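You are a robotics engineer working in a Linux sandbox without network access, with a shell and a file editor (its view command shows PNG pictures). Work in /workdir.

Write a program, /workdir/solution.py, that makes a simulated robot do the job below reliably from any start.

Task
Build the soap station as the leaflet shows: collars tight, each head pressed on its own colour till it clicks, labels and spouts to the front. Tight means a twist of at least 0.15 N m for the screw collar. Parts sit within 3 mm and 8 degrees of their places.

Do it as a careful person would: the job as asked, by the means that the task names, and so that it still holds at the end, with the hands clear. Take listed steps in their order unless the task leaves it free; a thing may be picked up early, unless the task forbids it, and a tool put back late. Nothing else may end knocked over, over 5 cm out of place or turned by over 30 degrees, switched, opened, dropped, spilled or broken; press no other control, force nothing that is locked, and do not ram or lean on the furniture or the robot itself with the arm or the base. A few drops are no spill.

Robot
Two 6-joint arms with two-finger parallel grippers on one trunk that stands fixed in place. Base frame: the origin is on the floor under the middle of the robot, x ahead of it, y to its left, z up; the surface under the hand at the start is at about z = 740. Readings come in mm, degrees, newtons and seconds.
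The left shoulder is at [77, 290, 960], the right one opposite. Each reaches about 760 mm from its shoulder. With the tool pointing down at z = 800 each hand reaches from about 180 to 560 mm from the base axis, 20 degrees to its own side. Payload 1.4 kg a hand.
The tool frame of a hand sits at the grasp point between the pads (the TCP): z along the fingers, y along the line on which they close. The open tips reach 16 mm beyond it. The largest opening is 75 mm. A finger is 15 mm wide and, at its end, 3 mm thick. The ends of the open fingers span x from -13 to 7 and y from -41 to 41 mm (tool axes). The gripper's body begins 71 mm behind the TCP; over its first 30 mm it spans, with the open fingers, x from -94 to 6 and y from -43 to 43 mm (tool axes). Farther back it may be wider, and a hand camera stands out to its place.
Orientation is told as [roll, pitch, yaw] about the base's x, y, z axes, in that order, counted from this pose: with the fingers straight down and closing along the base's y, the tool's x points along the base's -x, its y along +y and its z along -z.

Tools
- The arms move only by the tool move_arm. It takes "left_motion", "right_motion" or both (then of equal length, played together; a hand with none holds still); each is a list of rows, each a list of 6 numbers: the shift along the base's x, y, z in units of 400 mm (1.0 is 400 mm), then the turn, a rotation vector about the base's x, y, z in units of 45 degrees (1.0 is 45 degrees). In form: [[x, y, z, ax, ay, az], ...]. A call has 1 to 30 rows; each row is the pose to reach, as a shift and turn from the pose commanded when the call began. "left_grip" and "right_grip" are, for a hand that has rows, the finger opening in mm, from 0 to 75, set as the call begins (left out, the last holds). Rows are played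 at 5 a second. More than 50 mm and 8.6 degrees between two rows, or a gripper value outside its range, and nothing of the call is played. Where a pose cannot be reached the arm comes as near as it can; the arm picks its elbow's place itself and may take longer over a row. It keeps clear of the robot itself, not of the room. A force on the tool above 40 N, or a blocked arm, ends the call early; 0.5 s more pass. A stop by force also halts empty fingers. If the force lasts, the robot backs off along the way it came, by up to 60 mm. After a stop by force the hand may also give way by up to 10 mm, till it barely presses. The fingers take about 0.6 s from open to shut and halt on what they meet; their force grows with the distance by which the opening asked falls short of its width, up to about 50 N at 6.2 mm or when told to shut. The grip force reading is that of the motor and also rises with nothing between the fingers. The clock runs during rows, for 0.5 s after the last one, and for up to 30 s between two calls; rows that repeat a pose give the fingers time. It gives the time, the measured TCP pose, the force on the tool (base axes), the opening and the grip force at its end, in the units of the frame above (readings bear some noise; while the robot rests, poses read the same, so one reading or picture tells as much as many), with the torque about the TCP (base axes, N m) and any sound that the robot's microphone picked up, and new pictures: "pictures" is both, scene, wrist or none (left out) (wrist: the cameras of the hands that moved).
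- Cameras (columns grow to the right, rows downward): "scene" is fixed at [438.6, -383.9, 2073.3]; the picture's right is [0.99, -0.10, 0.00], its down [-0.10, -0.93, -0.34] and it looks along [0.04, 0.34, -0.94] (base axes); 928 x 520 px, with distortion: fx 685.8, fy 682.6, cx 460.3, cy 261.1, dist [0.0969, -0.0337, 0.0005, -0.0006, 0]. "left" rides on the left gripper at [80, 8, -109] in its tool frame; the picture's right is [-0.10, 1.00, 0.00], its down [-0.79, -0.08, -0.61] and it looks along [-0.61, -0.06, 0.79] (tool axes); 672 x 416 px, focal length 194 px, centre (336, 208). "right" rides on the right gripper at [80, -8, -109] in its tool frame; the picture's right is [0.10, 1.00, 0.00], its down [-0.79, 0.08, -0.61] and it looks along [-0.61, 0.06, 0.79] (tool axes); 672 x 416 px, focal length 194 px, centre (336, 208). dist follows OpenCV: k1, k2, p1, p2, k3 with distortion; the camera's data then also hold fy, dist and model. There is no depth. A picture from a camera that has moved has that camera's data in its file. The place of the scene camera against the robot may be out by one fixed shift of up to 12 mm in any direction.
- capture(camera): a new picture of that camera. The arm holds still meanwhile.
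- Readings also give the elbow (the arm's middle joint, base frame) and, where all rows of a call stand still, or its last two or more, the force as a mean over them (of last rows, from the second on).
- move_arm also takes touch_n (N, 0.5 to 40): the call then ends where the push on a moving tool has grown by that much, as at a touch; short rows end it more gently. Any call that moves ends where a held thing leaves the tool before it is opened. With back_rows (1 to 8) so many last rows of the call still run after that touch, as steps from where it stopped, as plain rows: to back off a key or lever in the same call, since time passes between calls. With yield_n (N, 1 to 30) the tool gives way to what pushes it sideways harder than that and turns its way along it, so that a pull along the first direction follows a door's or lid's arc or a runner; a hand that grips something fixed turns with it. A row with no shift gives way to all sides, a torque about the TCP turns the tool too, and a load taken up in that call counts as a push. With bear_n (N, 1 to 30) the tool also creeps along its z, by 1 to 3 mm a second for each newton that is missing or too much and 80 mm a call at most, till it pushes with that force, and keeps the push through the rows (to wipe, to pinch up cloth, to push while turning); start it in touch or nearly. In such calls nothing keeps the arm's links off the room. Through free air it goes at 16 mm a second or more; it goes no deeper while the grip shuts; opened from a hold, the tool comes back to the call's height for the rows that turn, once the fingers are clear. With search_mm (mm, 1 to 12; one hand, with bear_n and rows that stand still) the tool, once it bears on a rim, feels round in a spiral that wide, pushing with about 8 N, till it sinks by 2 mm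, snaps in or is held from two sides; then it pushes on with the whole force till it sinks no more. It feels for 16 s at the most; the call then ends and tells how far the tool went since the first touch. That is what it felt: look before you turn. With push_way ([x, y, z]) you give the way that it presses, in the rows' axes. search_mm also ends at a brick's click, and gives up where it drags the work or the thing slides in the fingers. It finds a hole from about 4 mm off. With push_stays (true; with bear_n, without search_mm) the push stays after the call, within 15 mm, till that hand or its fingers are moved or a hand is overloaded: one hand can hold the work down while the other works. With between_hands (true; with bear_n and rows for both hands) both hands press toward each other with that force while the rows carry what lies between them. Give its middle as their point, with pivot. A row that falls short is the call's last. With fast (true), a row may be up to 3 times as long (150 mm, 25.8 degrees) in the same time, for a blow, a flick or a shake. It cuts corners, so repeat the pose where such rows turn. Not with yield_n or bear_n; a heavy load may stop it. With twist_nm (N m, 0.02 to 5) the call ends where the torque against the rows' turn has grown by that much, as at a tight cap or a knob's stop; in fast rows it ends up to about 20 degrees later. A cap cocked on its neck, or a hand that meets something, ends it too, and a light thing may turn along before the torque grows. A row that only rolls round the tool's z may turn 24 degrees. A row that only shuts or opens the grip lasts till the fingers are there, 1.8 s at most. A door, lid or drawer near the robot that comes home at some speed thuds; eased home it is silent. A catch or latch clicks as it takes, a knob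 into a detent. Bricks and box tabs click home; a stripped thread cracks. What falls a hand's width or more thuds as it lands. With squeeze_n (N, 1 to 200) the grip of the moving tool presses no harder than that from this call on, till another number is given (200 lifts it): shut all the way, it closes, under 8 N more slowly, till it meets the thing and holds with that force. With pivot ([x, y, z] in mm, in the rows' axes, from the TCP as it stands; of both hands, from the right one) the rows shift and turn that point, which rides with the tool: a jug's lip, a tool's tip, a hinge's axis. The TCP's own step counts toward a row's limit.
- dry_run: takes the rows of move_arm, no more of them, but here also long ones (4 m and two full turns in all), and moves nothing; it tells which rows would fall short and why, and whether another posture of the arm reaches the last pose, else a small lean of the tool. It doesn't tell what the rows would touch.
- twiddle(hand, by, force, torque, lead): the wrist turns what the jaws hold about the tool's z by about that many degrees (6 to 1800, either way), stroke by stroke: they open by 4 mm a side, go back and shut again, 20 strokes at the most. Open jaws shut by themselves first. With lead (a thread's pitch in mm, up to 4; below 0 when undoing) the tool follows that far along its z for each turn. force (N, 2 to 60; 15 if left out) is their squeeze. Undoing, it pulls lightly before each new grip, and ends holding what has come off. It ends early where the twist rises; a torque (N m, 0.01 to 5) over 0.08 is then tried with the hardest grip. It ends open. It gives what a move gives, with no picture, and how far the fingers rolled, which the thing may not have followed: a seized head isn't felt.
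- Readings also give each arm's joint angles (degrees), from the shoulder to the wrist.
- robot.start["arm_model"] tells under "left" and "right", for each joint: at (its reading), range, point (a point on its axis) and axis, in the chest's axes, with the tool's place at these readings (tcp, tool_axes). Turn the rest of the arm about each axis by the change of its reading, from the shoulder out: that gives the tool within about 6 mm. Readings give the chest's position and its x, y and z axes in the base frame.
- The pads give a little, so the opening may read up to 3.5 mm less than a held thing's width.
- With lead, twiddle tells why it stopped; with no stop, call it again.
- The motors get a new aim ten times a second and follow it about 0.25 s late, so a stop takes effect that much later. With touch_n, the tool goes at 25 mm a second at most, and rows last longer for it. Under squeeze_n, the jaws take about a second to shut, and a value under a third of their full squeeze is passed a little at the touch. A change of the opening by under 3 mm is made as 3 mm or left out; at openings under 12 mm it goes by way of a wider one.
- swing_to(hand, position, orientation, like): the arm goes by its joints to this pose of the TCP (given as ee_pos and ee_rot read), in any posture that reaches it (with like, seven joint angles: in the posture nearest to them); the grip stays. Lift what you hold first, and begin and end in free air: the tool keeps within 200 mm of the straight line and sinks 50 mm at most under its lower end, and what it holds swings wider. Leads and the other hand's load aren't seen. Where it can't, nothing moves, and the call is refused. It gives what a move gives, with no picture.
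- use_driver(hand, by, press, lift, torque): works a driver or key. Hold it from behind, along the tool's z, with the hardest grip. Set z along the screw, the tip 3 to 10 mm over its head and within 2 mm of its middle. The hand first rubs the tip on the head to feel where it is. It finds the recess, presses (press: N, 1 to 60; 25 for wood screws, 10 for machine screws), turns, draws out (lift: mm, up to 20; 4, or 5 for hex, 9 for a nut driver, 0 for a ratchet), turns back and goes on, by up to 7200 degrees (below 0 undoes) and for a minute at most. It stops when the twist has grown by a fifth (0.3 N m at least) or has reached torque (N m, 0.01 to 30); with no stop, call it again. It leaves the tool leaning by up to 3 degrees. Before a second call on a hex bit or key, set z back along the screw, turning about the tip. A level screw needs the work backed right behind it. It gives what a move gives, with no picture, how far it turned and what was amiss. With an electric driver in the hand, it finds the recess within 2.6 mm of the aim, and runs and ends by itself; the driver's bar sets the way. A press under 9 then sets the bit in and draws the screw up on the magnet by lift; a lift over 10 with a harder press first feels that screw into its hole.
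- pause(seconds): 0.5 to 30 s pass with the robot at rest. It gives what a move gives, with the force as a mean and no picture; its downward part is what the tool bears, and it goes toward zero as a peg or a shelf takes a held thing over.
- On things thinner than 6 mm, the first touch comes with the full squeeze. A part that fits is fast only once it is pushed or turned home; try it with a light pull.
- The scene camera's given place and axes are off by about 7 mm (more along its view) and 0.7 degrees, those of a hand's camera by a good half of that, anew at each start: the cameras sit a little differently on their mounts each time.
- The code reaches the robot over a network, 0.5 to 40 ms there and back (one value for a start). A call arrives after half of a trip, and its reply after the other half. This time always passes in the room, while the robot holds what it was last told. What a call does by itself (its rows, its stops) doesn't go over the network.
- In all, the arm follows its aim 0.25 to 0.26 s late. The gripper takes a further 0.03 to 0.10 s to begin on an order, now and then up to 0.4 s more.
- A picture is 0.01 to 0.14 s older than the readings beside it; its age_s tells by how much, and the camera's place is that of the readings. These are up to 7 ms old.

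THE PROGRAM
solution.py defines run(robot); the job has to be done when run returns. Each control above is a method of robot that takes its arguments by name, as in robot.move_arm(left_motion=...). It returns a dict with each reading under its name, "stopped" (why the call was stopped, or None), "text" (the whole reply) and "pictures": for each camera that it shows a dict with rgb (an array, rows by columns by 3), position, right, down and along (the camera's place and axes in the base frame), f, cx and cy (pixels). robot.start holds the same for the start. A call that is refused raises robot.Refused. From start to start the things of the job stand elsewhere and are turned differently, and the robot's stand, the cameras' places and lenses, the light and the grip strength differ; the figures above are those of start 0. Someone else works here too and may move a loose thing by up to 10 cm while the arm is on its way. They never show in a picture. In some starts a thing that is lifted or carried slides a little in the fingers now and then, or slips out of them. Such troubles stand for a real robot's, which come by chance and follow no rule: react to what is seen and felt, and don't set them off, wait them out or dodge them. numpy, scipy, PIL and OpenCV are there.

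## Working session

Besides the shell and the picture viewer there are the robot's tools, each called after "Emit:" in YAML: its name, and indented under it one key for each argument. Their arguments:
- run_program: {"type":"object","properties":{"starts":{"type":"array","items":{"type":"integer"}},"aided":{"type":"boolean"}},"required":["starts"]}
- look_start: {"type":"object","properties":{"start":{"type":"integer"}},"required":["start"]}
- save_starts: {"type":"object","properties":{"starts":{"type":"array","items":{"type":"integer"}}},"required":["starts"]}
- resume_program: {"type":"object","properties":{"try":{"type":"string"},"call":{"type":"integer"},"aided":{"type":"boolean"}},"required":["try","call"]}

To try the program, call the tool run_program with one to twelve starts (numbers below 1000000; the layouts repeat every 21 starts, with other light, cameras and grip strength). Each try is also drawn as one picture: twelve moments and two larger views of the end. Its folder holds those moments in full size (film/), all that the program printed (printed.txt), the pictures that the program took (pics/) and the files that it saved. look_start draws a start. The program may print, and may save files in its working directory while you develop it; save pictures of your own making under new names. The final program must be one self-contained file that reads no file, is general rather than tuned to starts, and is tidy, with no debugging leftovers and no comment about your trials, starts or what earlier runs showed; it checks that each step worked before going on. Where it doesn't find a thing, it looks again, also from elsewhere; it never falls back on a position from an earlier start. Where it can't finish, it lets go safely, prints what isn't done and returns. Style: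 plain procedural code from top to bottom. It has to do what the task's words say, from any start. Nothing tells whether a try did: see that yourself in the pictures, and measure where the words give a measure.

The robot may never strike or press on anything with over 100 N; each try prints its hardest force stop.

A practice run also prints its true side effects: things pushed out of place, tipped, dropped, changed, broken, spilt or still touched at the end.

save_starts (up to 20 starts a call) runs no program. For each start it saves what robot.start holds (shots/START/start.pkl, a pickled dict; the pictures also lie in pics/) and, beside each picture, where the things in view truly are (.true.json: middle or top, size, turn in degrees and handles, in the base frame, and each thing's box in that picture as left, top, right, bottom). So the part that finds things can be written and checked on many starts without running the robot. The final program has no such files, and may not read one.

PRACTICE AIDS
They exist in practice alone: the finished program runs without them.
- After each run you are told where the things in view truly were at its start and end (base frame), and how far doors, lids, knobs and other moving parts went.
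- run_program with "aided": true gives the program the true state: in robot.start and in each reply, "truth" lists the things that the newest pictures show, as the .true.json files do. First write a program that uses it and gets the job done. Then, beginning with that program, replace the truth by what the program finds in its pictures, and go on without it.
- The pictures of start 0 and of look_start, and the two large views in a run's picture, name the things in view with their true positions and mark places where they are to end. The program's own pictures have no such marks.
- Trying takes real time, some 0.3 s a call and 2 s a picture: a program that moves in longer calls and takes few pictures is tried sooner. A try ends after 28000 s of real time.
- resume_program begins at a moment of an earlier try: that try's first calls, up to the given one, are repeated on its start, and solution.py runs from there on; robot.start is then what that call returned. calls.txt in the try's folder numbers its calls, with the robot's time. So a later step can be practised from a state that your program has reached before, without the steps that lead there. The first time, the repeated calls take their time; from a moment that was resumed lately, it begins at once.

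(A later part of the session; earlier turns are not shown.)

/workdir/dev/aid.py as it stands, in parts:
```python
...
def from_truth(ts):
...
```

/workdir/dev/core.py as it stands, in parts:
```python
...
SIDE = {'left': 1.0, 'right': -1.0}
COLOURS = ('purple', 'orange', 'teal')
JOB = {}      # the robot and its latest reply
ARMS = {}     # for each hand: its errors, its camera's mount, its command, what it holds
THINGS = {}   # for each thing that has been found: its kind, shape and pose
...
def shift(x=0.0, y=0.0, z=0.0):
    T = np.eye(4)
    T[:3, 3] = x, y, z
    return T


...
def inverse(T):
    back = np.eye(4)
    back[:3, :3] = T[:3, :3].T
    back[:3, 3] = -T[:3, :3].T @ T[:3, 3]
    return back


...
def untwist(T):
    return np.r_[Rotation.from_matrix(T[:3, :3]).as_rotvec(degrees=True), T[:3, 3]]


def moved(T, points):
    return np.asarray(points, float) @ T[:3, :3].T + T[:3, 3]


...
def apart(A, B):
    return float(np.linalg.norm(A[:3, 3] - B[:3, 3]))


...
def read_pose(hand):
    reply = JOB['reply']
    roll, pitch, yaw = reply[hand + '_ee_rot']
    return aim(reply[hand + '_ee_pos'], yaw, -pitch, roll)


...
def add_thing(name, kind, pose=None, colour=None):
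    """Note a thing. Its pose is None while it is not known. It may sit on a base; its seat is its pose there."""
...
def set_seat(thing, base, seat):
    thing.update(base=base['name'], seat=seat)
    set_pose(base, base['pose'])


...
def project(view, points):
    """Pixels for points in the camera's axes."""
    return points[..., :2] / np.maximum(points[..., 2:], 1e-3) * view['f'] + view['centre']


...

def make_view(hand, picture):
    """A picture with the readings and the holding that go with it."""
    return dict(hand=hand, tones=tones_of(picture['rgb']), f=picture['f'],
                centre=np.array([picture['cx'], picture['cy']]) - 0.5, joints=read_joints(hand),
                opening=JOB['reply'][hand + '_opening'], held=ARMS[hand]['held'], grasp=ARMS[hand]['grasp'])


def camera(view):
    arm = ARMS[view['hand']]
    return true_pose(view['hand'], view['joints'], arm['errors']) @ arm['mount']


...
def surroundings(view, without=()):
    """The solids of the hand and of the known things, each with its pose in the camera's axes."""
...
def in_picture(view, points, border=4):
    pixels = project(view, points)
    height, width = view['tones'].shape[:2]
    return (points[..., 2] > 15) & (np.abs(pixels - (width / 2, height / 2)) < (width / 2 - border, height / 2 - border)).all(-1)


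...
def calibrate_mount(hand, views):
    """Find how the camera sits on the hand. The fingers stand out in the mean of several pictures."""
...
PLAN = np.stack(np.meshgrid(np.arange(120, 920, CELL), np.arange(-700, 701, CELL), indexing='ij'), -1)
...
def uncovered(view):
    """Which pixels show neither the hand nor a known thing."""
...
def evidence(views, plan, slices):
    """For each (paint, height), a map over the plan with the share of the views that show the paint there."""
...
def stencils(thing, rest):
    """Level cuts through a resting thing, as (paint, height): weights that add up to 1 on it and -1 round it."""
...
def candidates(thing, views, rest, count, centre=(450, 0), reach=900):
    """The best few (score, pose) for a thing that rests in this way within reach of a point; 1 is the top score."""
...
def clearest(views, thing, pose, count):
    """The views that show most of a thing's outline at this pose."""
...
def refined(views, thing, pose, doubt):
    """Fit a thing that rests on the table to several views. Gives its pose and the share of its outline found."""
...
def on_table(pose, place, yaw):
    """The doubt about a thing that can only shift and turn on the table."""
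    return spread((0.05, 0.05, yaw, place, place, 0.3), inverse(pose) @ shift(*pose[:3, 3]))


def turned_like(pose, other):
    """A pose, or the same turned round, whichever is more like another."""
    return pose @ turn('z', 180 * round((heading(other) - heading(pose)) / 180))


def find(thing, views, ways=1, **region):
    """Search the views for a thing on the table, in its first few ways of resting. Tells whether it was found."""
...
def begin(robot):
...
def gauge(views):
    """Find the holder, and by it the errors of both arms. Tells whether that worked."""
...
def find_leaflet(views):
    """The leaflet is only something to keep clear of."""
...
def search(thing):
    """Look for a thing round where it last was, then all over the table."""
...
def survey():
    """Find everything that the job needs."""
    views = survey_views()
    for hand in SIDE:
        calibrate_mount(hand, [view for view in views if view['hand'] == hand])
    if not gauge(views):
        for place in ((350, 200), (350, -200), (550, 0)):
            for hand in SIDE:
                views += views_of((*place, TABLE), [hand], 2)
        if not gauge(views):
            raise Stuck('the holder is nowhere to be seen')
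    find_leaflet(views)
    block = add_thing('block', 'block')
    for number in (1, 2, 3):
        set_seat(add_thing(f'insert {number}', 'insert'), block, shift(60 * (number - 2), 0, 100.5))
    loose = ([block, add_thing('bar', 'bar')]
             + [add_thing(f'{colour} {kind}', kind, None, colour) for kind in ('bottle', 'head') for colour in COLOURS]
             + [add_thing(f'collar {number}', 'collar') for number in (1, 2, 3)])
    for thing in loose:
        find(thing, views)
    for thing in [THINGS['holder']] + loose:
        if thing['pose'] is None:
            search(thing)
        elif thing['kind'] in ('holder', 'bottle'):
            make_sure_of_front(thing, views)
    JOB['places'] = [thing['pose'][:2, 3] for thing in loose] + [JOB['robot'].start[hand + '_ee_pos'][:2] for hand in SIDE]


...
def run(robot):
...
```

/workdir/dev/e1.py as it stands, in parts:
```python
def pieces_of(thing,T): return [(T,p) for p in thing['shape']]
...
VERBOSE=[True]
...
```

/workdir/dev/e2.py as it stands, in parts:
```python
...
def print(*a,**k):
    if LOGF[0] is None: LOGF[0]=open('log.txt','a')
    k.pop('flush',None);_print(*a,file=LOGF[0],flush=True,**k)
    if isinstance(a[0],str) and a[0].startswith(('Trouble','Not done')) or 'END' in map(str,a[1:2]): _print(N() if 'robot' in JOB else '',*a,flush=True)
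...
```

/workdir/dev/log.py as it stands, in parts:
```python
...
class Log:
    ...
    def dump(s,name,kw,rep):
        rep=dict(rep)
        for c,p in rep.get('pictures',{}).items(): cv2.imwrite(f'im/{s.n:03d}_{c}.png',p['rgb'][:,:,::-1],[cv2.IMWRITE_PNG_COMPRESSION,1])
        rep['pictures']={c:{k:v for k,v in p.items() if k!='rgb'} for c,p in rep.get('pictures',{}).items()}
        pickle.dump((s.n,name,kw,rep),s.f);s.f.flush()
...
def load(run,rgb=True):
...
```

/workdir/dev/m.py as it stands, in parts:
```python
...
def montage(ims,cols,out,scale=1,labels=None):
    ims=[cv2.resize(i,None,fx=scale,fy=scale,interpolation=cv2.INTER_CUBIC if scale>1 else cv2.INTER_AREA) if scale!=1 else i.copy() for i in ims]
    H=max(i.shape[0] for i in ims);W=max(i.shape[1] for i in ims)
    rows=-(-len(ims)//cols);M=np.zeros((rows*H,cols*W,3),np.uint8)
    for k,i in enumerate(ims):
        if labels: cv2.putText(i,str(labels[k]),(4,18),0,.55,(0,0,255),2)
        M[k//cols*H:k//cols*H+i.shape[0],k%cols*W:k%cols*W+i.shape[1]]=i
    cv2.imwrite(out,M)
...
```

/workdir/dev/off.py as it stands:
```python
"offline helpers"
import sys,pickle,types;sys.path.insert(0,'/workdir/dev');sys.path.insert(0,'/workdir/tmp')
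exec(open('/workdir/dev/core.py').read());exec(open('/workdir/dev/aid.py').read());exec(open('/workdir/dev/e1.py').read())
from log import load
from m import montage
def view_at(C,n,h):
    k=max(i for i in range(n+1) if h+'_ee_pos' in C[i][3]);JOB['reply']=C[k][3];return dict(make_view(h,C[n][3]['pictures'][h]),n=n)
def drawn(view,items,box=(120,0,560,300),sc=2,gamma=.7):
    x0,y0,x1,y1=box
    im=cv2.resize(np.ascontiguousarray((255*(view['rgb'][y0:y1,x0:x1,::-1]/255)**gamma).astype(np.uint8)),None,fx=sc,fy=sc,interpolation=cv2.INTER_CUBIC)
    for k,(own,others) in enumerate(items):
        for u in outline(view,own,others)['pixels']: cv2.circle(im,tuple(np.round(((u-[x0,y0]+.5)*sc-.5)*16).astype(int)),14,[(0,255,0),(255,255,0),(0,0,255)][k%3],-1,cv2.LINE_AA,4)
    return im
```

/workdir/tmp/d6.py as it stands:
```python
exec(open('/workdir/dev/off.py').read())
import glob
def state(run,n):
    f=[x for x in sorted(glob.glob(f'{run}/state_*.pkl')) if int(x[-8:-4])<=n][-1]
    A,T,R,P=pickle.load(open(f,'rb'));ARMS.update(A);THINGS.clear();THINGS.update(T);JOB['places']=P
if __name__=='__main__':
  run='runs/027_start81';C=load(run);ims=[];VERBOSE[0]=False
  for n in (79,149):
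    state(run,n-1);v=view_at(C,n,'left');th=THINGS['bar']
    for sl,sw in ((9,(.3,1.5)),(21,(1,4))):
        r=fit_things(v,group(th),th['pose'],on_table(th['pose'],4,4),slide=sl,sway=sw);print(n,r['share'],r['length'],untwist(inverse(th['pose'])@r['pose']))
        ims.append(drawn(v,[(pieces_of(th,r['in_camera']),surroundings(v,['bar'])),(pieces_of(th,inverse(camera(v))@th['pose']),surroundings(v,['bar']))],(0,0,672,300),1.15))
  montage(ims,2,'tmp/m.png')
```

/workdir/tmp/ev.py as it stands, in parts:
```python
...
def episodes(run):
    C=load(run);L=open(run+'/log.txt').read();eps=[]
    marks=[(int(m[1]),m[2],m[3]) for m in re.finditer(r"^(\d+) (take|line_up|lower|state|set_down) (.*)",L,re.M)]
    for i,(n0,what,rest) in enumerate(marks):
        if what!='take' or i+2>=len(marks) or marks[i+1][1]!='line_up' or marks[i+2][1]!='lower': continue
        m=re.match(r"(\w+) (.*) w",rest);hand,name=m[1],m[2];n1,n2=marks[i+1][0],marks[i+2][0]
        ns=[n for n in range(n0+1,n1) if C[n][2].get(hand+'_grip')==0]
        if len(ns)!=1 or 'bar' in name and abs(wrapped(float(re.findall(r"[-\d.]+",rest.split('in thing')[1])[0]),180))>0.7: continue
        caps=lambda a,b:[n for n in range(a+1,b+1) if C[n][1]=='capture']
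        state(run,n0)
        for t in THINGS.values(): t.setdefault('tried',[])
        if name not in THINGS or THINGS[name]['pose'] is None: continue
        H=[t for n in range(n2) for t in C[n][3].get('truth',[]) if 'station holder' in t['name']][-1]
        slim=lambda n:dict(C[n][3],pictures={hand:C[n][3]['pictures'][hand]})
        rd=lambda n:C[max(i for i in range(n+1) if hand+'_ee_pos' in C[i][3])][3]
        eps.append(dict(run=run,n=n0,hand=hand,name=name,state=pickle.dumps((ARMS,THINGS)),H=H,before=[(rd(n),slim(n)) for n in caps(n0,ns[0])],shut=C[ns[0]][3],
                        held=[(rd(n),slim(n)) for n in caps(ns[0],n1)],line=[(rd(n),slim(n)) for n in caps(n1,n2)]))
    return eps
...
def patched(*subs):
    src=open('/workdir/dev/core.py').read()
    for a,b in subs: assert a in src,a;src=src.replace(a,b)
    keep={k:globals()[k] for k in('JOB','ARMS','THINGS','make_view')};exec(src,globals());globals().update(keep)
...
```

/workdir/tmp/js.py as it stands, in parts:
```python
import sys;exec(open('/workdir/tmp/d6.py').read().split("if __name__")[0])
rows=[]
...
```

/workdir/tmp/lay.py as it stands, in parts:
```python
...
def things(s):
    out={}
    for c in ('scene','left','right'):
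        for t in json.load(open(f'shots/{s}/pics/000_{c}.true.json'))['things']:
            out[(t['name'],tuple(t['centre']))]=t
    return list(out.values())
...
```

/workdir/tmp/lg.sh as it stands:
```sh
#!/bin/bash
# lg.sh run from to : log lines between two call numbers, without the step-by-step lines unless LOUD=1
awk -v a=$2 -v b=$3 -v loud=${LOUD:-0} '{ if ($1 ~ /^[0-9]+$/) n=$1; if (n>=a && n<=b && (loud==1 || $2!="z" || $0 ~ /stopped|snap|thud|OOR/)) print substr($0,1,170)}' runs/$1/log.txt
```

```bash
cd /workdir && cat > tmp/sv2.py <<'E'
"replay the survey's perception on logged pictures"
exec(open('/workdir/tmp/d6.py').read().split('if __name__')[0])
import re,lay
VERBOSE[0]=False;fit_things=_fit_things
def patched(*subs):
    src=open('/workdir/dev/core.py').read()
    for a,b in subs: assert a in src,a;src=src.replace(a,b)
    keep={k:globals()[k] for k in('JOB','ARMS','THINGS','make_view')};exec(src,globals());globals().update(keep)
def opened(run):
    global views_of
    L=open(run+'/log.txt').read();n1=int(re.search(r"^(\d+) (make_sure|search|state)",L,re.M)[1])
    C=load(run)[:n1+1];begin(types.SimpleNamespace(start=C[0][3]))
    views=[view_at(C,n,c[2]['camera']) for n,c in enumerate(C) if c[1]=='capture']
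    k=next((i for i in range(1,len(views)) if views[i]['hand']=='left' and views[i-1]['hand']=='right'),len(views));k=min(k,18)
    first,more=views[:k],views[k:]
    views_of=lambda p,hands,count:[v for v in more if v['hand']==hands[0]]
    for hand in SIDE: calibrate_mount(hand,[v for v in first if v['hand']==hand])
    ok=gauge(first);find_leaflet(first)
    s=int(run.split('start')[1]);ts=[]
    for t in C[0][3].get('truth',[])+lay.things(s%21):
        if not any(u['name']==t['name'] and np.linalg.norm(np.subtract(u['centre'],t['centre']))<8 for u in ts): ts.append(t)
    keep=dict(THINGS);THINGS.clear();from_truth(ts);true=dict(THINGS);THINGS.clear();THINGS.update(keep)
    return first,true
def loose_things():
    block = add_thing('block', 'block')
    for number in (1, 2, 3): set_seat(add_thing(f'insert {number}', 'insert'), block, shift(60 * (number - 2), 0, 100.5))
    return ([block, add_thing('bar', 'bar')]+ [add_thing(f'{colour} {kind}', kind, None, colour) for kind in ('bottle', 'head') for colour in COLOURS]
             + [add_thing(f'collar {number}', 'collar') for number in (1, 2, 3)])
def cached(run):
    f='/workdir/tmp/sv_'+run.split('/')[-1]+'.pkl'
    if not os.path.exists(f):
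        views,true=opened(run);pickle.dump((ARMS,THINGS,[{k:(x.astype(np.float16) if k=='tones' else x) for k,x in v.items()} for v in views],true),open(f,'wb'))
    A,T,views,true=pickle.load(open(f,'rb'));ARMS.update(A);THINGS.clear();THINGS.update(T)
    for v in views: v['tones']=v['tones'].astype(np.float32)
    return views,true
def err(thing,true):
    if thing['pose'] is None: return 'MISSING'
    D=true['holder']['pose']@inverse(turned_like(THINGS['holder']['pose'],true['holder']['pose']))
    ts=[t for t in true.values() if t['kind']==thing['kind']]
    t=min(ts,key=lambda t:apart(t['pose'],D@thing['pose']));return f"{apart(t['pose'],D@thing['pose']):.0f}"
E
cat > tmp/d7.py <<'E'
exec(open('/workdir/tmp/sv2.py').read())
views,true=cached('runs/032_start116')
L=loose_things()
for t in L:
    if t['kind']=='collar':
        for score,guess in candidates(t,views,shift(),6):
            pose,share=refined(clearest(views,t,guess,3),t,guess,on_table(guess,6,12));print('   ',round(score,2),guess[:2,3],pose[:2,3],round(share,2))
    find(t,views);print(t['name'],err(t,true),None if t['pose'] is None else t['pose'][:3,3])
print([t['pose'][:3,3] for t in true.values() if t['kind']=='collar'],THINGS['holder']['pose'][:3,3],true['holder']['pose'][:3,3])
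E
time python tmp/d7.py; df -h /workdir | tail -1
```

```text
block 1 [ 509.9 -284.5  740. ]
bar 3 [542.   38.3 752. ]
purple bottle 5 [548.5 243.7 740. ]
orange bottle 2 [555.5 336.5 740. ]
teal bottle 3 [543.1 417.2 740. ]
purple head 1 [413.  237.8 740. ]
orange head 0 [415.3 352.7 740. ]
teal head 2 [429.5 477.2 740. ]
    0.72 [ 416. -220.] [ 415.1 -218.7] 0.68
    0.68 [ 332. -160.] [ 331.6 -160.4] 0.73
    0.56 [536. 376.] [546.8 369.2] 0.11
    0.54 [156. 228.] [169.8 220.5] 0.06
    0.5 [156. 196.] [173.1 191.8] 0.07
    0.48 [ 512. -180.] [ 508.5 -175.9] 0.16
collar 1 2 [ 331.6 -160.4  740. ]
    0.72 [ 416. -220.] [ 415.1 -218.7] 0.68
    0.56 [536. 376.] [546.8 369.2] 0.11
    0.54 [156. 228.] [169.8 220.5] 0.06
    0.5 [156. 196.] [173.1 191.8] 0.07
    0.48 [ 512. -180.] [ 508.5 -175.9] 0.16
    0.45 [ 148. -236.] [ 168.9 -232. ] 0.06
collar 2 3 [ 415.1 -218.7  740. ]
    0.56 [536. 376.] [546.8 369.2] 0.11
    0.54 [156. 228.] [169.8 220.5] 0.06
    0.5 [156. 196.] [173.1 191.8] 0.07
    0.48 [ 512. -180.] [ 508.5 -175.9] 0.16
    0.45 [ 148. -236.] [ 168.9 -232. ] 0.06
    0.42 [ 144. -108.] [ 142.7 -104.8] 0.16
collar 3 MISSING None
[array([ 350., -155.,  740.]), array([ 537., -147.,  740.]), array([ 434., -212.,  740.])] [423.6  23.4 740. ] [440.  32. 740.]
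/dev/vda        252G  7.2G   74G   9% /
real	0m25.842s
user	0m26.333s
sys	0m0.192s
```

```bash
cd /workdir && cat > tmp/d7.py <<'E'
exec(open('/workdir/tmp/sv2.py').read())
views,true=cached('runs/032_start116')
L=loose_things()
for t in L: find(t,views)
t=L[-1]
for score,guess in candidates(t,views,shift(),4,centre=(520,-156),reach=60):
    pose,share=refined(clearest(views,t,guess,3),t,guess,on_table(guess,6,12));print('   ',round(score,2),guess[:2,3],pose[:2,3],round(share,2))
P=shift(520,-156,740);ims=[]
for v in views:
    T=inverse(camera(v))@P
    if in_picture(v,T[:3,3],20):
        u=project(v,moved(T,(0,0,9))).astype(int);x0,y0=max(0,u[0]-30),max(0,u[1]-30)
        im=drawn(v,[(pieces_of(t,T),surroundings(v,[t['name']]))],(x0,y0,x0+60,y0+60),3)
        m=cv2.resize((uncovered(v)*255).astype(np.uint8)[y0:y0+60,x0:x0+60],None,fx=3,fy=3)
        ims.append(np.hstack([im,np.dstack([m]*3)]))
montage(ims,4,'tmp/m.png');print(len(ims))
E
time python tmp/d7.py
```

```text
    0.48 [ 512. -180.] [ 508.5 -175.9] 0.16
14
real	0m9.433s
user	0m9.389s
sys	0m0.240s
```

View /workdir/tmp/m.png

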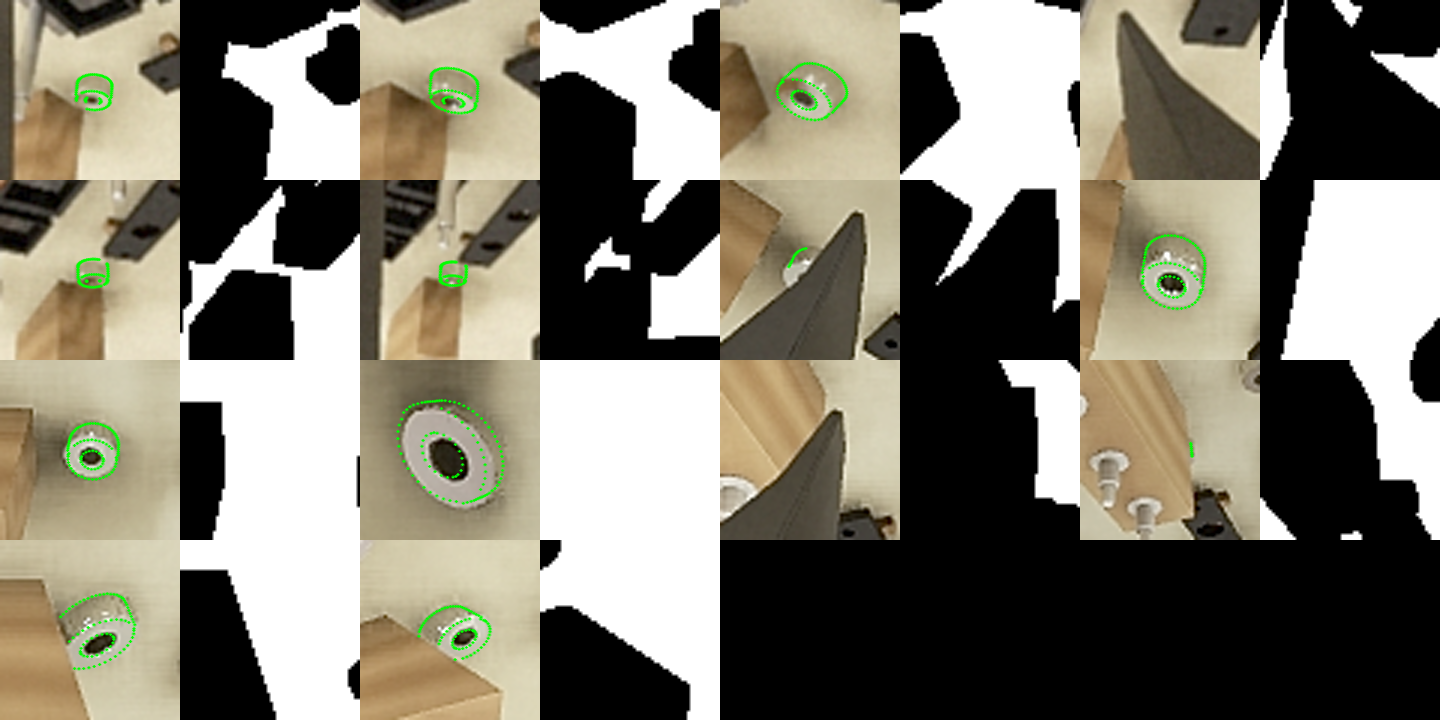

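```bash
cd /workdir && cat > tmp/d7.py <<'E'
exec(open('/workdir/tmp/sv2.py').read())
views,true=cached('runs/032_start116')
L=loose_things()
for t in L[:-3]: find(t,views)
t=L[-1]
cuts=stencils(t,shift());maps=evidence(views,PLAN,list(cuts)+[('table',18),('white',18)]);ims=[]
s=1
for ch,cut in zip(maps,cuts.values()):
    f=cv2.filter2D(ch,-1,cut);s=s*np.maximum(f,.02)**.5;ims+=[ch,f]
ims+=[s,maps[-2],maps[-1]]
ims=[cv2.resize(np.clip(m[:130,100:310][::-1,::-1]*255,0,255).astype(np.uint8),None,fx=2.2,fy=2.2,interpolation=cv2.INTER_NEAREST) for m in ims]
montage([np.dstack([m]*3) for m in ims],3,'tmp/m.png')
with np.printoptions(precision=2): print(s[96:105,127:141])
E
time python tmp/d7.py
```

```text
[[0.05 0.27 0.39 0.43 0.38 0.25 0.08 0.07 0.06 0.05 0.05 0.04 0.03 0.02]
 [0.08 0.29 0.44 0.47 0.43 0.3  0.09 0.08 0.07 0.07 0.06 0.06 0.05 0.04]
 [0.13 0.35 0.41 0.48 0.46 0.31 0.09 0.08 0.16 0.23 0.22 0.07 0.06 0.05]
 [0.23 0.37 0.41 0.47 0.45 0.3  0.09 0.08 0.3  0.4  0.34 0.2  0.07 0.06]
 [0.28 0.38 0.38 0.36 0.39 0.22 0.09 0.08 0.3  0.39 0.35 0.2  0.07 0.06]
 [0.28 0.33 0.23 0.25 0.22 0.15 0.09 0.08 0.18 0.26 0.26 0.11 0.07 0.06]
 [0.24 0.25 0.11 0.09 0.11 0.09 0.08 0.07 0.07 0.07 0.07 0.07 0.06 0.05]
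 [0.16 0.1  0.07 0.08 0.08 0.08 0.07 0.06 0.06 0.06 0.06 0.06 0.05 0.04]
 [0.05 0.06 0.07 0.07 0.07 0.06 0.05 0.05 0.04 0.04 0.05 0.04 0.04 0.02]]
real	0m7.458s
user	0m7.465s
sys	0m0.192s
```

View /workdir/tmp/m.png

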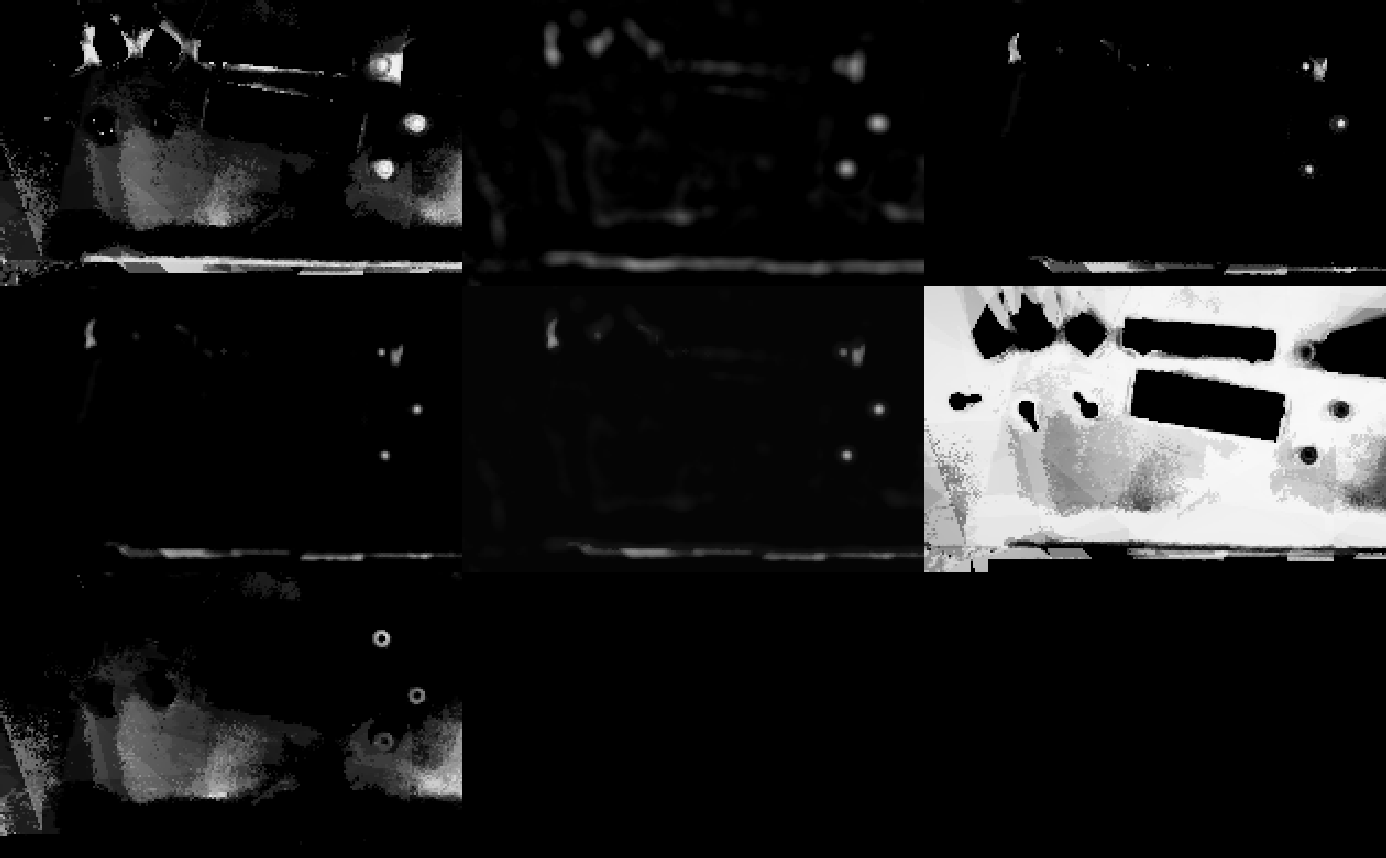

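```bash
cd /workdir && ls -d runs/02[4-9]_* runs/03*_* | tr '\n' ' '; cat > tmp/d8.py <<'E'
exec(open('/workdir/tmp/sv2.py').read())
for run in sorted(glob.glob('runs/02[6-9]_*')+glob.glob('runs/03*_*'))[int(sys.argv[1])::2]:
    try:
        if open(run+'/log.txt').readline().startswith('0 survey'): cached(run);print(run,'ok',flush=True)
    except Exception as e: print(run,repr(e))
E
export OMP_NUM_THREADS=1; (python tmp/d8.py 0 & python tmp/d8.py 1; wait) 2>&1 | tail -30
```

```text
runs/024_start16 runs/025_start16 runs/026_start9 runs/027_start63 runs/027_start68 runs/027_start70 runs/027_start73 runs/027_start77 runs/027_start81 runs/028_start1 runs/029_start63 runs/030_start102 runs/030_start84 runs/030_start91 runs/030_start94 runs/031_start107 runs/031_start108 runs/031_start112 runs/031_start119 runs/032_start106 runs/032_start111 runs/032_start113 runs/032_start116 runs/032_start117 runs/032_start118 runs/027_start63 ok
runs/027_start68 ok
runs/027_start70 ok
runs/027_start73 ok
runs/027_start77 ok
runs/027_start81 ok
runs/029_start63 FileNotFoundError(2, 'No such file or directory')
runs/030_start84 ok
runs/028_start1 FileNotFoundError(2, 'No such file or directory')
runs/030_start102 ok
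runs/030_start91 ok
runs/030_start94 ok
runs/031_start107 ok
runs/031_start108 ok
runs/031_start112 ok
runs/031_start119 ok
runs/032_start106 ok
runs/032_start111 ok
runs/032_start116 ok
runs/032_start113 ok
runs/032_start118 ok
runs/032_start117 ok
```

```bash
cd /workdir && tmp/lg.sh 032_start106 164 174; tmp/lg.sh 032_start106 215 226;  tmp/lg.sh 032_start111 174 335 | grep -v "^    TRUE" | cut -c1-150 | head -70
```

```text
    164 TRUE gel bottle on holder [75.1 -0.1] foot 12.0 yaw 0 tilt 0
    164 fit holder 4 0.4 276 [ 0.1  0.1  0.5 -0.9  1.7  0.9]
    164 fit teal bottle 1 0.5 82 [ 0.1  0.5 -0.3  0.9  0.2 -1.7]
164 check_label 
164 state 282 s cpu 41
164 take left bar w42 [-19.9 535.8 765.2 110.4 -15.    0. ] in thing [  0. -15.   0.]
    167 TRUE locking bar on holder [-28.5 122.7] foot 12.0 yaw 4 tilt 0
167 take_stock 
    167 fit bar 1 0.41 227 [ 0.2 -0.  -0.1  3.   4.7 -5.8]
    173 TRUE locking bar on holder [-28.5 122.7] foot 12.0 yaw 4 tilt 0
    173 fit bar 1 0.0 211 [ 0.1 -0.   0.  -0.   0.4 -0. ]
Trouble: the bar is no longer where it was
173 state 300 s cpu 45
173 search bar
217 take left bar w42 [-19.6 533.8 765.5 -69.2  30.    0. ] in thing [-180.   30.    0.]
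    219 TRUE locking bar on holder [-29.4 121.6] foot 12.0 yaw 4 tilt 0
219 take_stock 
    219 fit bar 1 0.42 162 [ 0.3 -0.6 -0.4  4.2  6.8 -7.4]
    225 TRUE locking bar on holder [-29.3 119.6] foot 12.0 yaw 4 tilt 0
    225 fit bar 1 0.03 143 [-0.  -0.1  0.1  0.1 -0.6 -0.3]
Trouble: the bar is no longer where it was
225 state 390 s cpu 53
225 search bar
    174 TRUE lotion bottle on holder [0. 0.] foot 12.0 yaw -1 tilt 0
    174 fit holder 4 0.41 338 [-0.3 -0.4 -0.1 -1.1  0.5  0.2]
    174 fit orange bottle 1 0.53 101 [-0.3 -0.9 -0.4  1.6 -0.2  0.2]
174 check_label 
174 state 286 s cpu 41
174 take left bar w42 [-22.7 559.  765.5 -58.8  30.    0. ] in thing [-170.1   30.     0. ]
    176 TRUE locking bar on holder [ 23.4 148.4] foot 12.0 yaw -14 tilt 0
176 take_stock 
Trouble: the bar is no longer where it was
176 state 292 s cpu 44
176 search bar
219 take left bar w42 [-22.4 559.  764.3 -69.3  45.    0. ] in thing [-180.   45.    0.]
    222 TRUE locking bar on holder [ 23.4 148.4] foot 12.0 yaw -14 tilt 0
222 take_stock 
    222 fit bar 1 0.2 147 [ -0.1   0.1  -0.   -8.4 -10.5   0.4]
Trouble: the bar is no longer where it was
222 state 374 s cpu 53
222 search bar
265 take left bar w42 [-20.1 551.3 765.2 108.4 -30.    0. ] in thing [  0. -30.   0.]
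    267 TRUE locking bar on holder [ 23.4 148.4] foot 12.0 yaw -14 tilt 0
267 take_stock 
    267 fit bar 1 0.48 248 [-0.2  0.3 -0.2 -1.2 -6.6  3.7]
    273 TRUE locking bar on holder [ 23.4 148.4] foot 12.0 yaw -14 tilt 0
    273 fit bar 1 0.37 244 [-0.3 -0.2  0.2  1.4 -1.7 -1.5]
    276 TRUE locking bar on holder [ 22.7 145.5] foot 55.0 yaw -14 tilt 0
    276 fit bar 1 0.8 185 [ 0.1 -0.1  0.3  0.7 -0.5  0.1]
276 set_down 
      277 z 186.9 lag [0. 0. 0.] yaw 128 F [-0.1, 0.3, 0.2] Mz -0.07 op 41.5 stopped in row 8 (left hand): the arm was blocked; the commanded pose is 
Trouble: the left hand was stopped: stopped in row 8 (left hand): the arm was blocked; the commanded pose is now the measured one
277 state 463 s cpu 62
277 set_down 
    279 TRUE locking bar on holder [ 16.7 136.5] foot 28.0 yaw -14 tilt 3
    279 fit bar 1 0.48 189 [ 0.3  0.2  0.   0.1  0.  -0.3]
279 lower 
290 let_go 
292 take right bar w42 [ 35.7 644.1 765.8  35.1  50.1  -0.7] in thing [-18.4  50.    0. ]
    295 TRUE locking bar on holder [ 24.8 150.1] foot 12.0 yaw -14 tilt 0
295 take_stock 
    295 fit bar 1 0.71 139 [ 0.1 -0.6 -0.1 -1.3  6.2 -2.4]
    301 TRUE locking bar on holder [ 24.8 150.1] foot 12.0 yaw -14 tilt 0
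    301 fit bar 1 0.63 78 [-0.1 -0.1  0.1  0.   1.1  0.2]
    304 TRUE locking bar on holder [ 26.3 147.8] foot 47.0 yaw -33 tilt 1
    304 fit bar 1 0.34 58 [ 1.2  0.1 -0.4  0.2  0.2 -0.3]
304 set_down 
    306 TRUE locking bar on holder [-35.5   1.4] foot 168.0 yaw -2 tilt 1
    306 fit bar 1 0.33 63 [ 1.   1.8 -1.6 -0.2  0.1 -2.8]
306 lower 
316 let_go 
318 state 533 s cpu 72
318 take left bar w42 [-28.  406.  882.  -49.5   0.    0. ] in thing [-180.    0.    0.]
    321 TRUE locking bar on holder [-39.8   0.3] foot 130.0 yaw 1 tilt 0
321 take_stock 
    321 fit bar 1 0.7 231 [ 0.2 -0.1  0.8  2.5 -0.8  0. ]
    327 TRUE locking bar on holder [-39.8   0.3] foot 130.0 yaw 1 tilt 0
    327 fit bar 1 0.68 226 [ 0.1  0.1  0.1  0.3 -0.3  0.6]
    330 TRUE locking bar on holder [-38.6   1.1] foot 172.0 yaw 1 tilt 0
    330 fit bar 1 0.73 171 [-0.3  0.5  0.2  0.4  0.4 -0.1]
330 line_up [-31.9 432.5 852.4 -46.   -0.8  -0.4]
    332 TRUE locking bar on holder [ 8.9 51.3] foot 119.0 yaw 0 tilt 2
    332 fit bar 1 0.55 187 [ 0.1 -0.2 -0.  -0.1  0.   0.3]
    332 fit holder 4 0.03 219 [ 0.2  0.6 -0.3 -6.5  1.6 -4.2]
    332 fit holder 4 0.44 230 [ 2.5 -3.2 -0.1 20.6 18.9 13.8]
    EST bar [  8.4  48.4 126.4] 179.9 ERR bar [-0.6 -3.   3.8] lean 4
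    335 TRUE locking bar on holder [ 15.2 -24.7] foot 148.0 yaw 0 tilt 3
    335 fit bar 1 0.73 182 [-0.1  0.1 -0.  -0.   0.  -0.2]
    335 fit holder 4 0.05 208 [-0.1  0.1  0.2 -2.  -1.  -1.8]
    EST bar [  5.2 -36.9 145. ] 179.3 ERR bar [ -9.7 -12.4  -8.6] lean 2
```

```bash
cd /workdir && cat > tmp/rd.py <<'E'
import sys;sys.path.insert(0,'/workdir/dev')
from log import load
import numpy as np
np.set_printoptions(precision=1,suppress=True,linewidth=170)
run,a,b=sys.argv[1],int(sys.argv[2]),int(sys.argv[3])
for c in load('runs/'+run,rgb=False)[a:b+1]:
    r=c[3];print(c[0],c[1],{k:(len(v) if isinstance(v,list) else v) for k,v in c[2].items()},r.get('stopped') or '',r.get('heard') or '')
    for h in('left','right'):
        if h+'_ee_pos' in r and (h+'_motion' in c[2]): print('   ',r['time_s'],r[h+'_ee_pos'],r[h+'_ee_rot'],r[h+'_joint angles'],r[h+'_contact_force'],r[h+'_torque'],r[h+'_opening'],'last row',np.array(c[2][h+'_motion'][-1])*[400,400,400,45,45,45])
    for p in r['pictures'].values(): print('     pic age',p.get('age_s'),p['position'])
E
python tmp/rd.py 032_start111 329 336; python tmp/rd.py 032_start106 165 173; python - <<'E'
import sys;sys.path.insert(0,'/workdir/dev')
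from m import montage
import cv2
montage([cv2.imread(f'/workdir/runs/{r}/ov/{n}.jpg') for r,n in (('032_start111',332),('032_start111',335),('032_start106',167),('032_start106',173))],2,'/workdir/tmp/m.png')
a=cv2.imread('/workdir/tmp/m.png');cv2.imwrite('/workdir/tmp/m.png',cv2.resize(a,None,fx=.7,fy=.7))
E
```

```text
329 move_arm {'left_motion': 6}  
    558.8 [433.5, 97.6, 924.8] [2.4, -2.2, -78.2] [32.7, 39.7, 0.0, 63.4, 73.7, 90.1, -45.4] [4.2, -3.0, -0.3] [-0.02, -0.03, 0.02] 41.5 last row [ 0.1  0.4 43.9  0.2  0.2 -0.1]
330 capture {'camera': 'left'}  
     pic age 0.123 [ 419.1  179.8 1030.6]
331 move_arm {'left_motion': 4}  
    560.4 [502.9, 51.0, 894.3] [6.5, -5.9, -79.6] [33.0, 62.6, 0.0, 28.7, 80.0, 90.2, -46.2] [-8.6, 4.8, -4.6] [-0.47, -0.74, 0.02] 41.5 last row [ 47.1 -32.3 -31.9   0.7   0.6  -1.5]
332 capture {'camera': 'left'}  
     pic age 0.105 [482.  138.3 993.9]
333 move_arm {'left_motion': 5}  
    562.2 [457.4, 45.2, 907.8] [4.3, -4.5, -80.1] [36.4, 51.2, 0.0, 46.8, 75.7, 90.0, -43.6] [6.4, -4.5, 0.9] [0.04, -0.03, -0.01] 41.5 last row [-21.8 -20.9  15.2  -2.9  -3.2  -0. ]
334 move_arm {'left_motion': 6}  
    564.0 [417.3, 35.5, 907.7] [3.9, -4.6, -79.9] [40.2, 43.0, 0.0, 61.4, 69.5, 90.0, -39.6] [7.6, -5.7, -0.7] [-0.01, 0.04, -0.07] 41.5 last row [-39.2  -9.9   0.6  -0.3   0.1  -0. ]
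335 capture {'camera': 'left'}  
     pic age 0.102 [ 401.9  121.6 1009.6]
336 move_arm {'left_motion': 6}  
    565.9 [456.9, 45.7, 907.8] [4.4, -4.7, -79.3] [36.3, 50.6, 0.0, 48.0, 74.9, 90.0, -42.8] [-6.4, 5.0, -2.4] [0.01, -0.04, 0.03] 41.5 last row [38.1 11.4 -2.4  0.4  0.1  0.2]
165 move_arm {'left_motion': 25, 'left_grip': 58.0}  
    290.9 [501.4, 210.5, 865.3] [4.4, 2.7, 70.2] [5.5, 51.9, 0.0, 56.5, 76.5, 88.5, 75.5] [-8.3, 0.8, -0.5] [0.03, 0.03, -0.05] 59.7 last row [ 69.1 176.2 -34.5  12.6  13.6 164.3]
166 move_arm {'left_motion': 7, 'left_grip': 58.0}  
    292.8 [553.1, 124.1, 807.6] [3.1, 13.2, 89.1] [10.7, 66.9, 0.0, 43.7, 70.2, 76.5, 99.4] [-0.2, -0.4, 0.9] [0.07, 0.02, 0.03] 59.7 last row [ 49.6 -84.6 -59.5 -10.9   1.1  18.2]
167 capture {'camera': 'left'}  
     pic age 0.047 [549.3  71.9 932. ]
168 move_arm {'left_motion': 7}  
    294.8 [547.0, 127.5, 767.7] [3.2, 13.3, 88.9] [10.4, 67.8, 0.0, 51.3, 62.0, 76.3, 98.8] [-1.9, -0.4, 1.2] [0.04, 0.04, 0.03] 59.7 last row [ -5.3   2.7 -38.6  -0.    0.2  -0.1]
169 move_arm {'left_motion': 4}  
    296.1 [547.0, 127.6, 764.4] [3.3, 13.3, 88.9] [10.4, 68.1, 0.0, 51.4, 61.6, 76.3, 98.8] [-5.3, -0.4, 1.1] [0.0, 0.03, 0.03] 59.7 last row [-0. -0. -3.  0. -0.  0.]
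170 move_arm {'left_motion': 4}  
    297.5 [547.5, 126.6, 760.8] [3.3, 13.3, 88.8] [10.5, 68.8, 0.0, 50.9, 61.4, 76.3, 98.8] [-9.8, 1.3, 2.5] [-0.03, -0.05, -0.03] 59.7 last row [ 0.1 -0.8 -3.3 -0.1  0.1 -0.1]
171 move_arm {'left_motion': 4}  
    298.8 [547.9, 125.6, 759.7] [3.1, 13.4, 88.7] [10.6, 68.9, 0.0, 51.0, 61.1, 76.3, 98.8] [-1.3, 0.1, 2.1] [0.03, 0.01, 0.01] 59.7 last row [-0.2 -0.3 -3.2 -0.1  0.1 -0. ]
172 move_arm {'left_motion': 4}  
    300.1 [547.8, 126.5, 755.3] [3.2, 13.4, 88.8] [10.5, 69.3, 0.0, 51.1, 60.6, 76.3, 98.8] [-2.0, 0.1, 1.7] [0.02, 0.06, 0.0] 59.7 last row [-0.4  0.2 -3.8 -0.   0.1 -0. ]
173 capture {'camera': 'left'}  
     pic age 0.041 [543.9  74.7 879.6]
```

View /workdir/tmp/m.png

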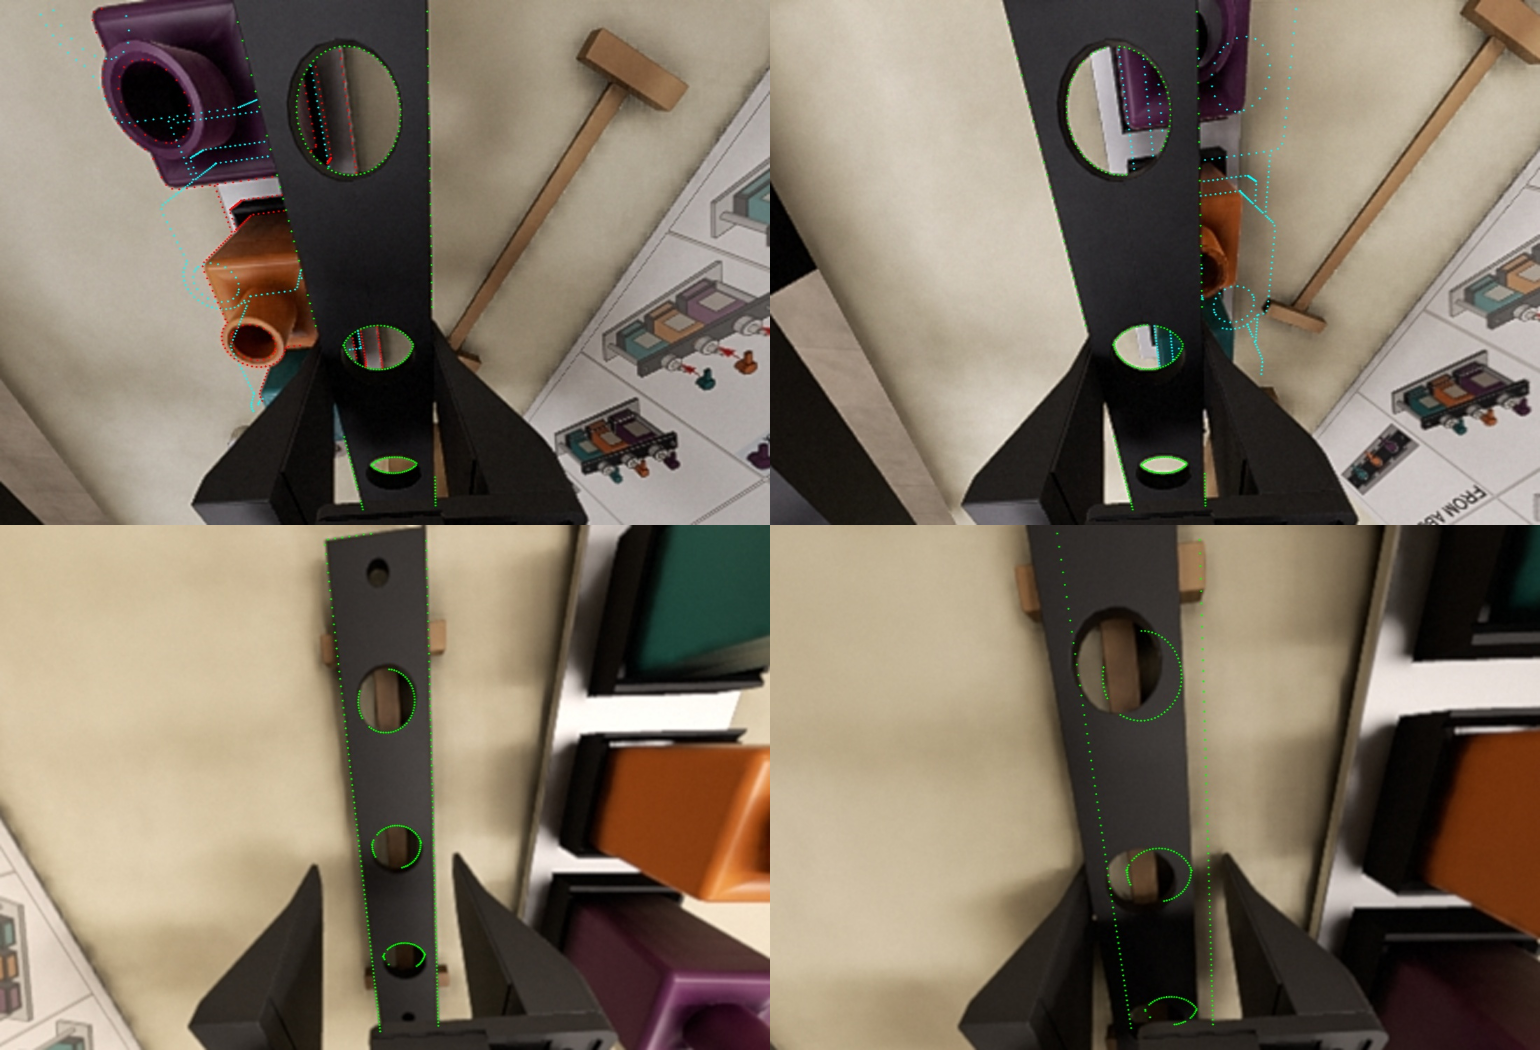

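```bash
cd /workdir && cat > tmp/sw.py <<'E'
exec(open('/workdir/tmp/d6.py').read().split("if __name__")[0])
out=[]
for run in sorted(glob.glob('runs/03[012]_*')):
    C=load(run,rgb=False);begin(types.SimpleNamespace(start=C[0][3]))
    for n,c in enumerate(C):
        if c[1]=='capture':
            h=c[2]['camera'];k=max(i for i in range(n) if h+'_ee_pos' in C[i][3]);JOB['reply']=C[k][3]
            p=c[3]['pictures'][h];eye=shift(*p['position']);eye[:3,:3]=Rotation.from_matrix(np.array([p['right'],p['down'],p['along']]).T).as_matrix()
            d=untwist(inverse(read_pose(h))@eye@inverse(ARMS[h]['mount']))
            out.append((np.linalg.norm(d[3:]),np.linalg.norm(d[:3]),run[5:],n,C[k][3][h+'_torque']))
print(C[n-1][3].keys() if 0 else [c[3].keys() for c in C if c[1]=='capture'][0])
D=np.array([o[0] for o in out]);print(len(D),[(t,int((D>t).sum())) for t in (0.3,.5,1,2,3,5,8)])
for o in sorted(out,key=lambda o:-o[0])[:25]: print(round(o[0],1),round(o[1],1),*o[2:])
for o in out:
    if (o[2],o[3]) in (('032_start106',167),('032_start106',219),('032_start106',173),('032_start111',222),('032_start111',176),('032_start111',101),('032_start117',158),('032_start117',211)): print(o)
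E
python tmp/sw.py
```

```text
dict_keys(['stopped', 'text', 'taken', 'truth', 'pictures'])
1883 [(0.3, 1692), (0.5, 1319), (1, 622), (2, 108), (3, 0), (5, 0), (8, 0)]
2.9 0.1 031_start119 395 [-0.03, -0.03, -0.01]
2.9 0.0 032_start106 469 [0.03, 0.0, 0.01]
2.8 0.1 031_start108 152 [0.07, 0.02, 0.05]
2.8 0.1 031_start119 655 [-0.1, -0.01, 0.03]
2.8 0.1 031_start119 617 [-0.02, 0.15, 0.02]
2.8 0.1 031_start119 605 [-0.08, 0.03, 0.05]
2.7 0.0 031_start108 444 [-0.04, -0.01, -0.02]
2.7 0.2 030_start84 588 [-0.05, 0.03, 0.06]
2.7 0.1 032_start117 119 [-0.04, 0.04, -0.05]
2.7 0.1 032_start117 45 [0.06, 0.0, -0.01]
2.7 0.1 031_start119 667 [-0.04, 0.11, 0.0]
2.7 0.2 030_start94 1112 [0.01, 0.08, 0.02]
2.6 0.1 031_start119 41 [-0.08, 0.0, -0.04]
2.6 0.1 031_start119 392 [0.0, 0.0, -0.03]
2.6 0.1 031_start119 411 [-0.02, 0.07, 0.04]
2.6 0.1 031_start119 386 [0.03, 0.05, 0.02]
2.6 0.2 030_start94 41 [0.01, 0.03, 0.02]
2.6 0.2 030_start102 606 [0.04, 0.02, -0.06]
2.6 0.2 030_start84 573 [-0.05, -0.01, -0.02]
2.6 0.1 032_start106 472 [-0.03, 0.0, 0.01]
2.6 0.1 032_start117 125 [-0.03, 0.02, 0.01]
2.6 0.1 032_start106 463 [0.0, 0.02, 0.02]
2.6 0.1 032_start117 146 [0.01, 0.01, 0.02]
2.6 0.1 031_start119 320 [-0.03, 0.08, 0.0]
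2.5 0.1 031_start119 397 [0.0, 0.05, 0.03]
(np.float64(2.1728524534136096), np.float64(0.14020807090858803), '032_start106', 167, [0.07, 0.02, 0.03])
(np.float64(2.2154024593940975), np.float64(0.16222060163249988), '032_start106', 173, [0.02, 0.06, 0.0])
(np.float64(1.7718302254707787), np.float64(0.05529764676678508), '032_start106', 219, [-0.04, 0.08, -0.03])
(np.float64(1.1160321489612666), np.float64(0.12287972310429539), '032_start111', 101, [0.01, -0.07, -0.03])
(np.float64(0.6050629671511764), np.float64(0.18167177277304458), '032_start111', 176, [-0.06, -0.05, -0.02])
(np.float64(0.6091528254491967), np.float64(0.1511537773208294), '032_start111', 222, [-0.02, -0.05, 0.04])
(np.float64(1.0495050269222035), np.float64(0.1720926925095907), '032_start117', 158, [-0.07, -0.01, 0.01])
(np.float64(1.0960506883118404), np.float64(0.09074320526829088), '032_start117', 211, [-0.05, 0.05, -0.04])
```

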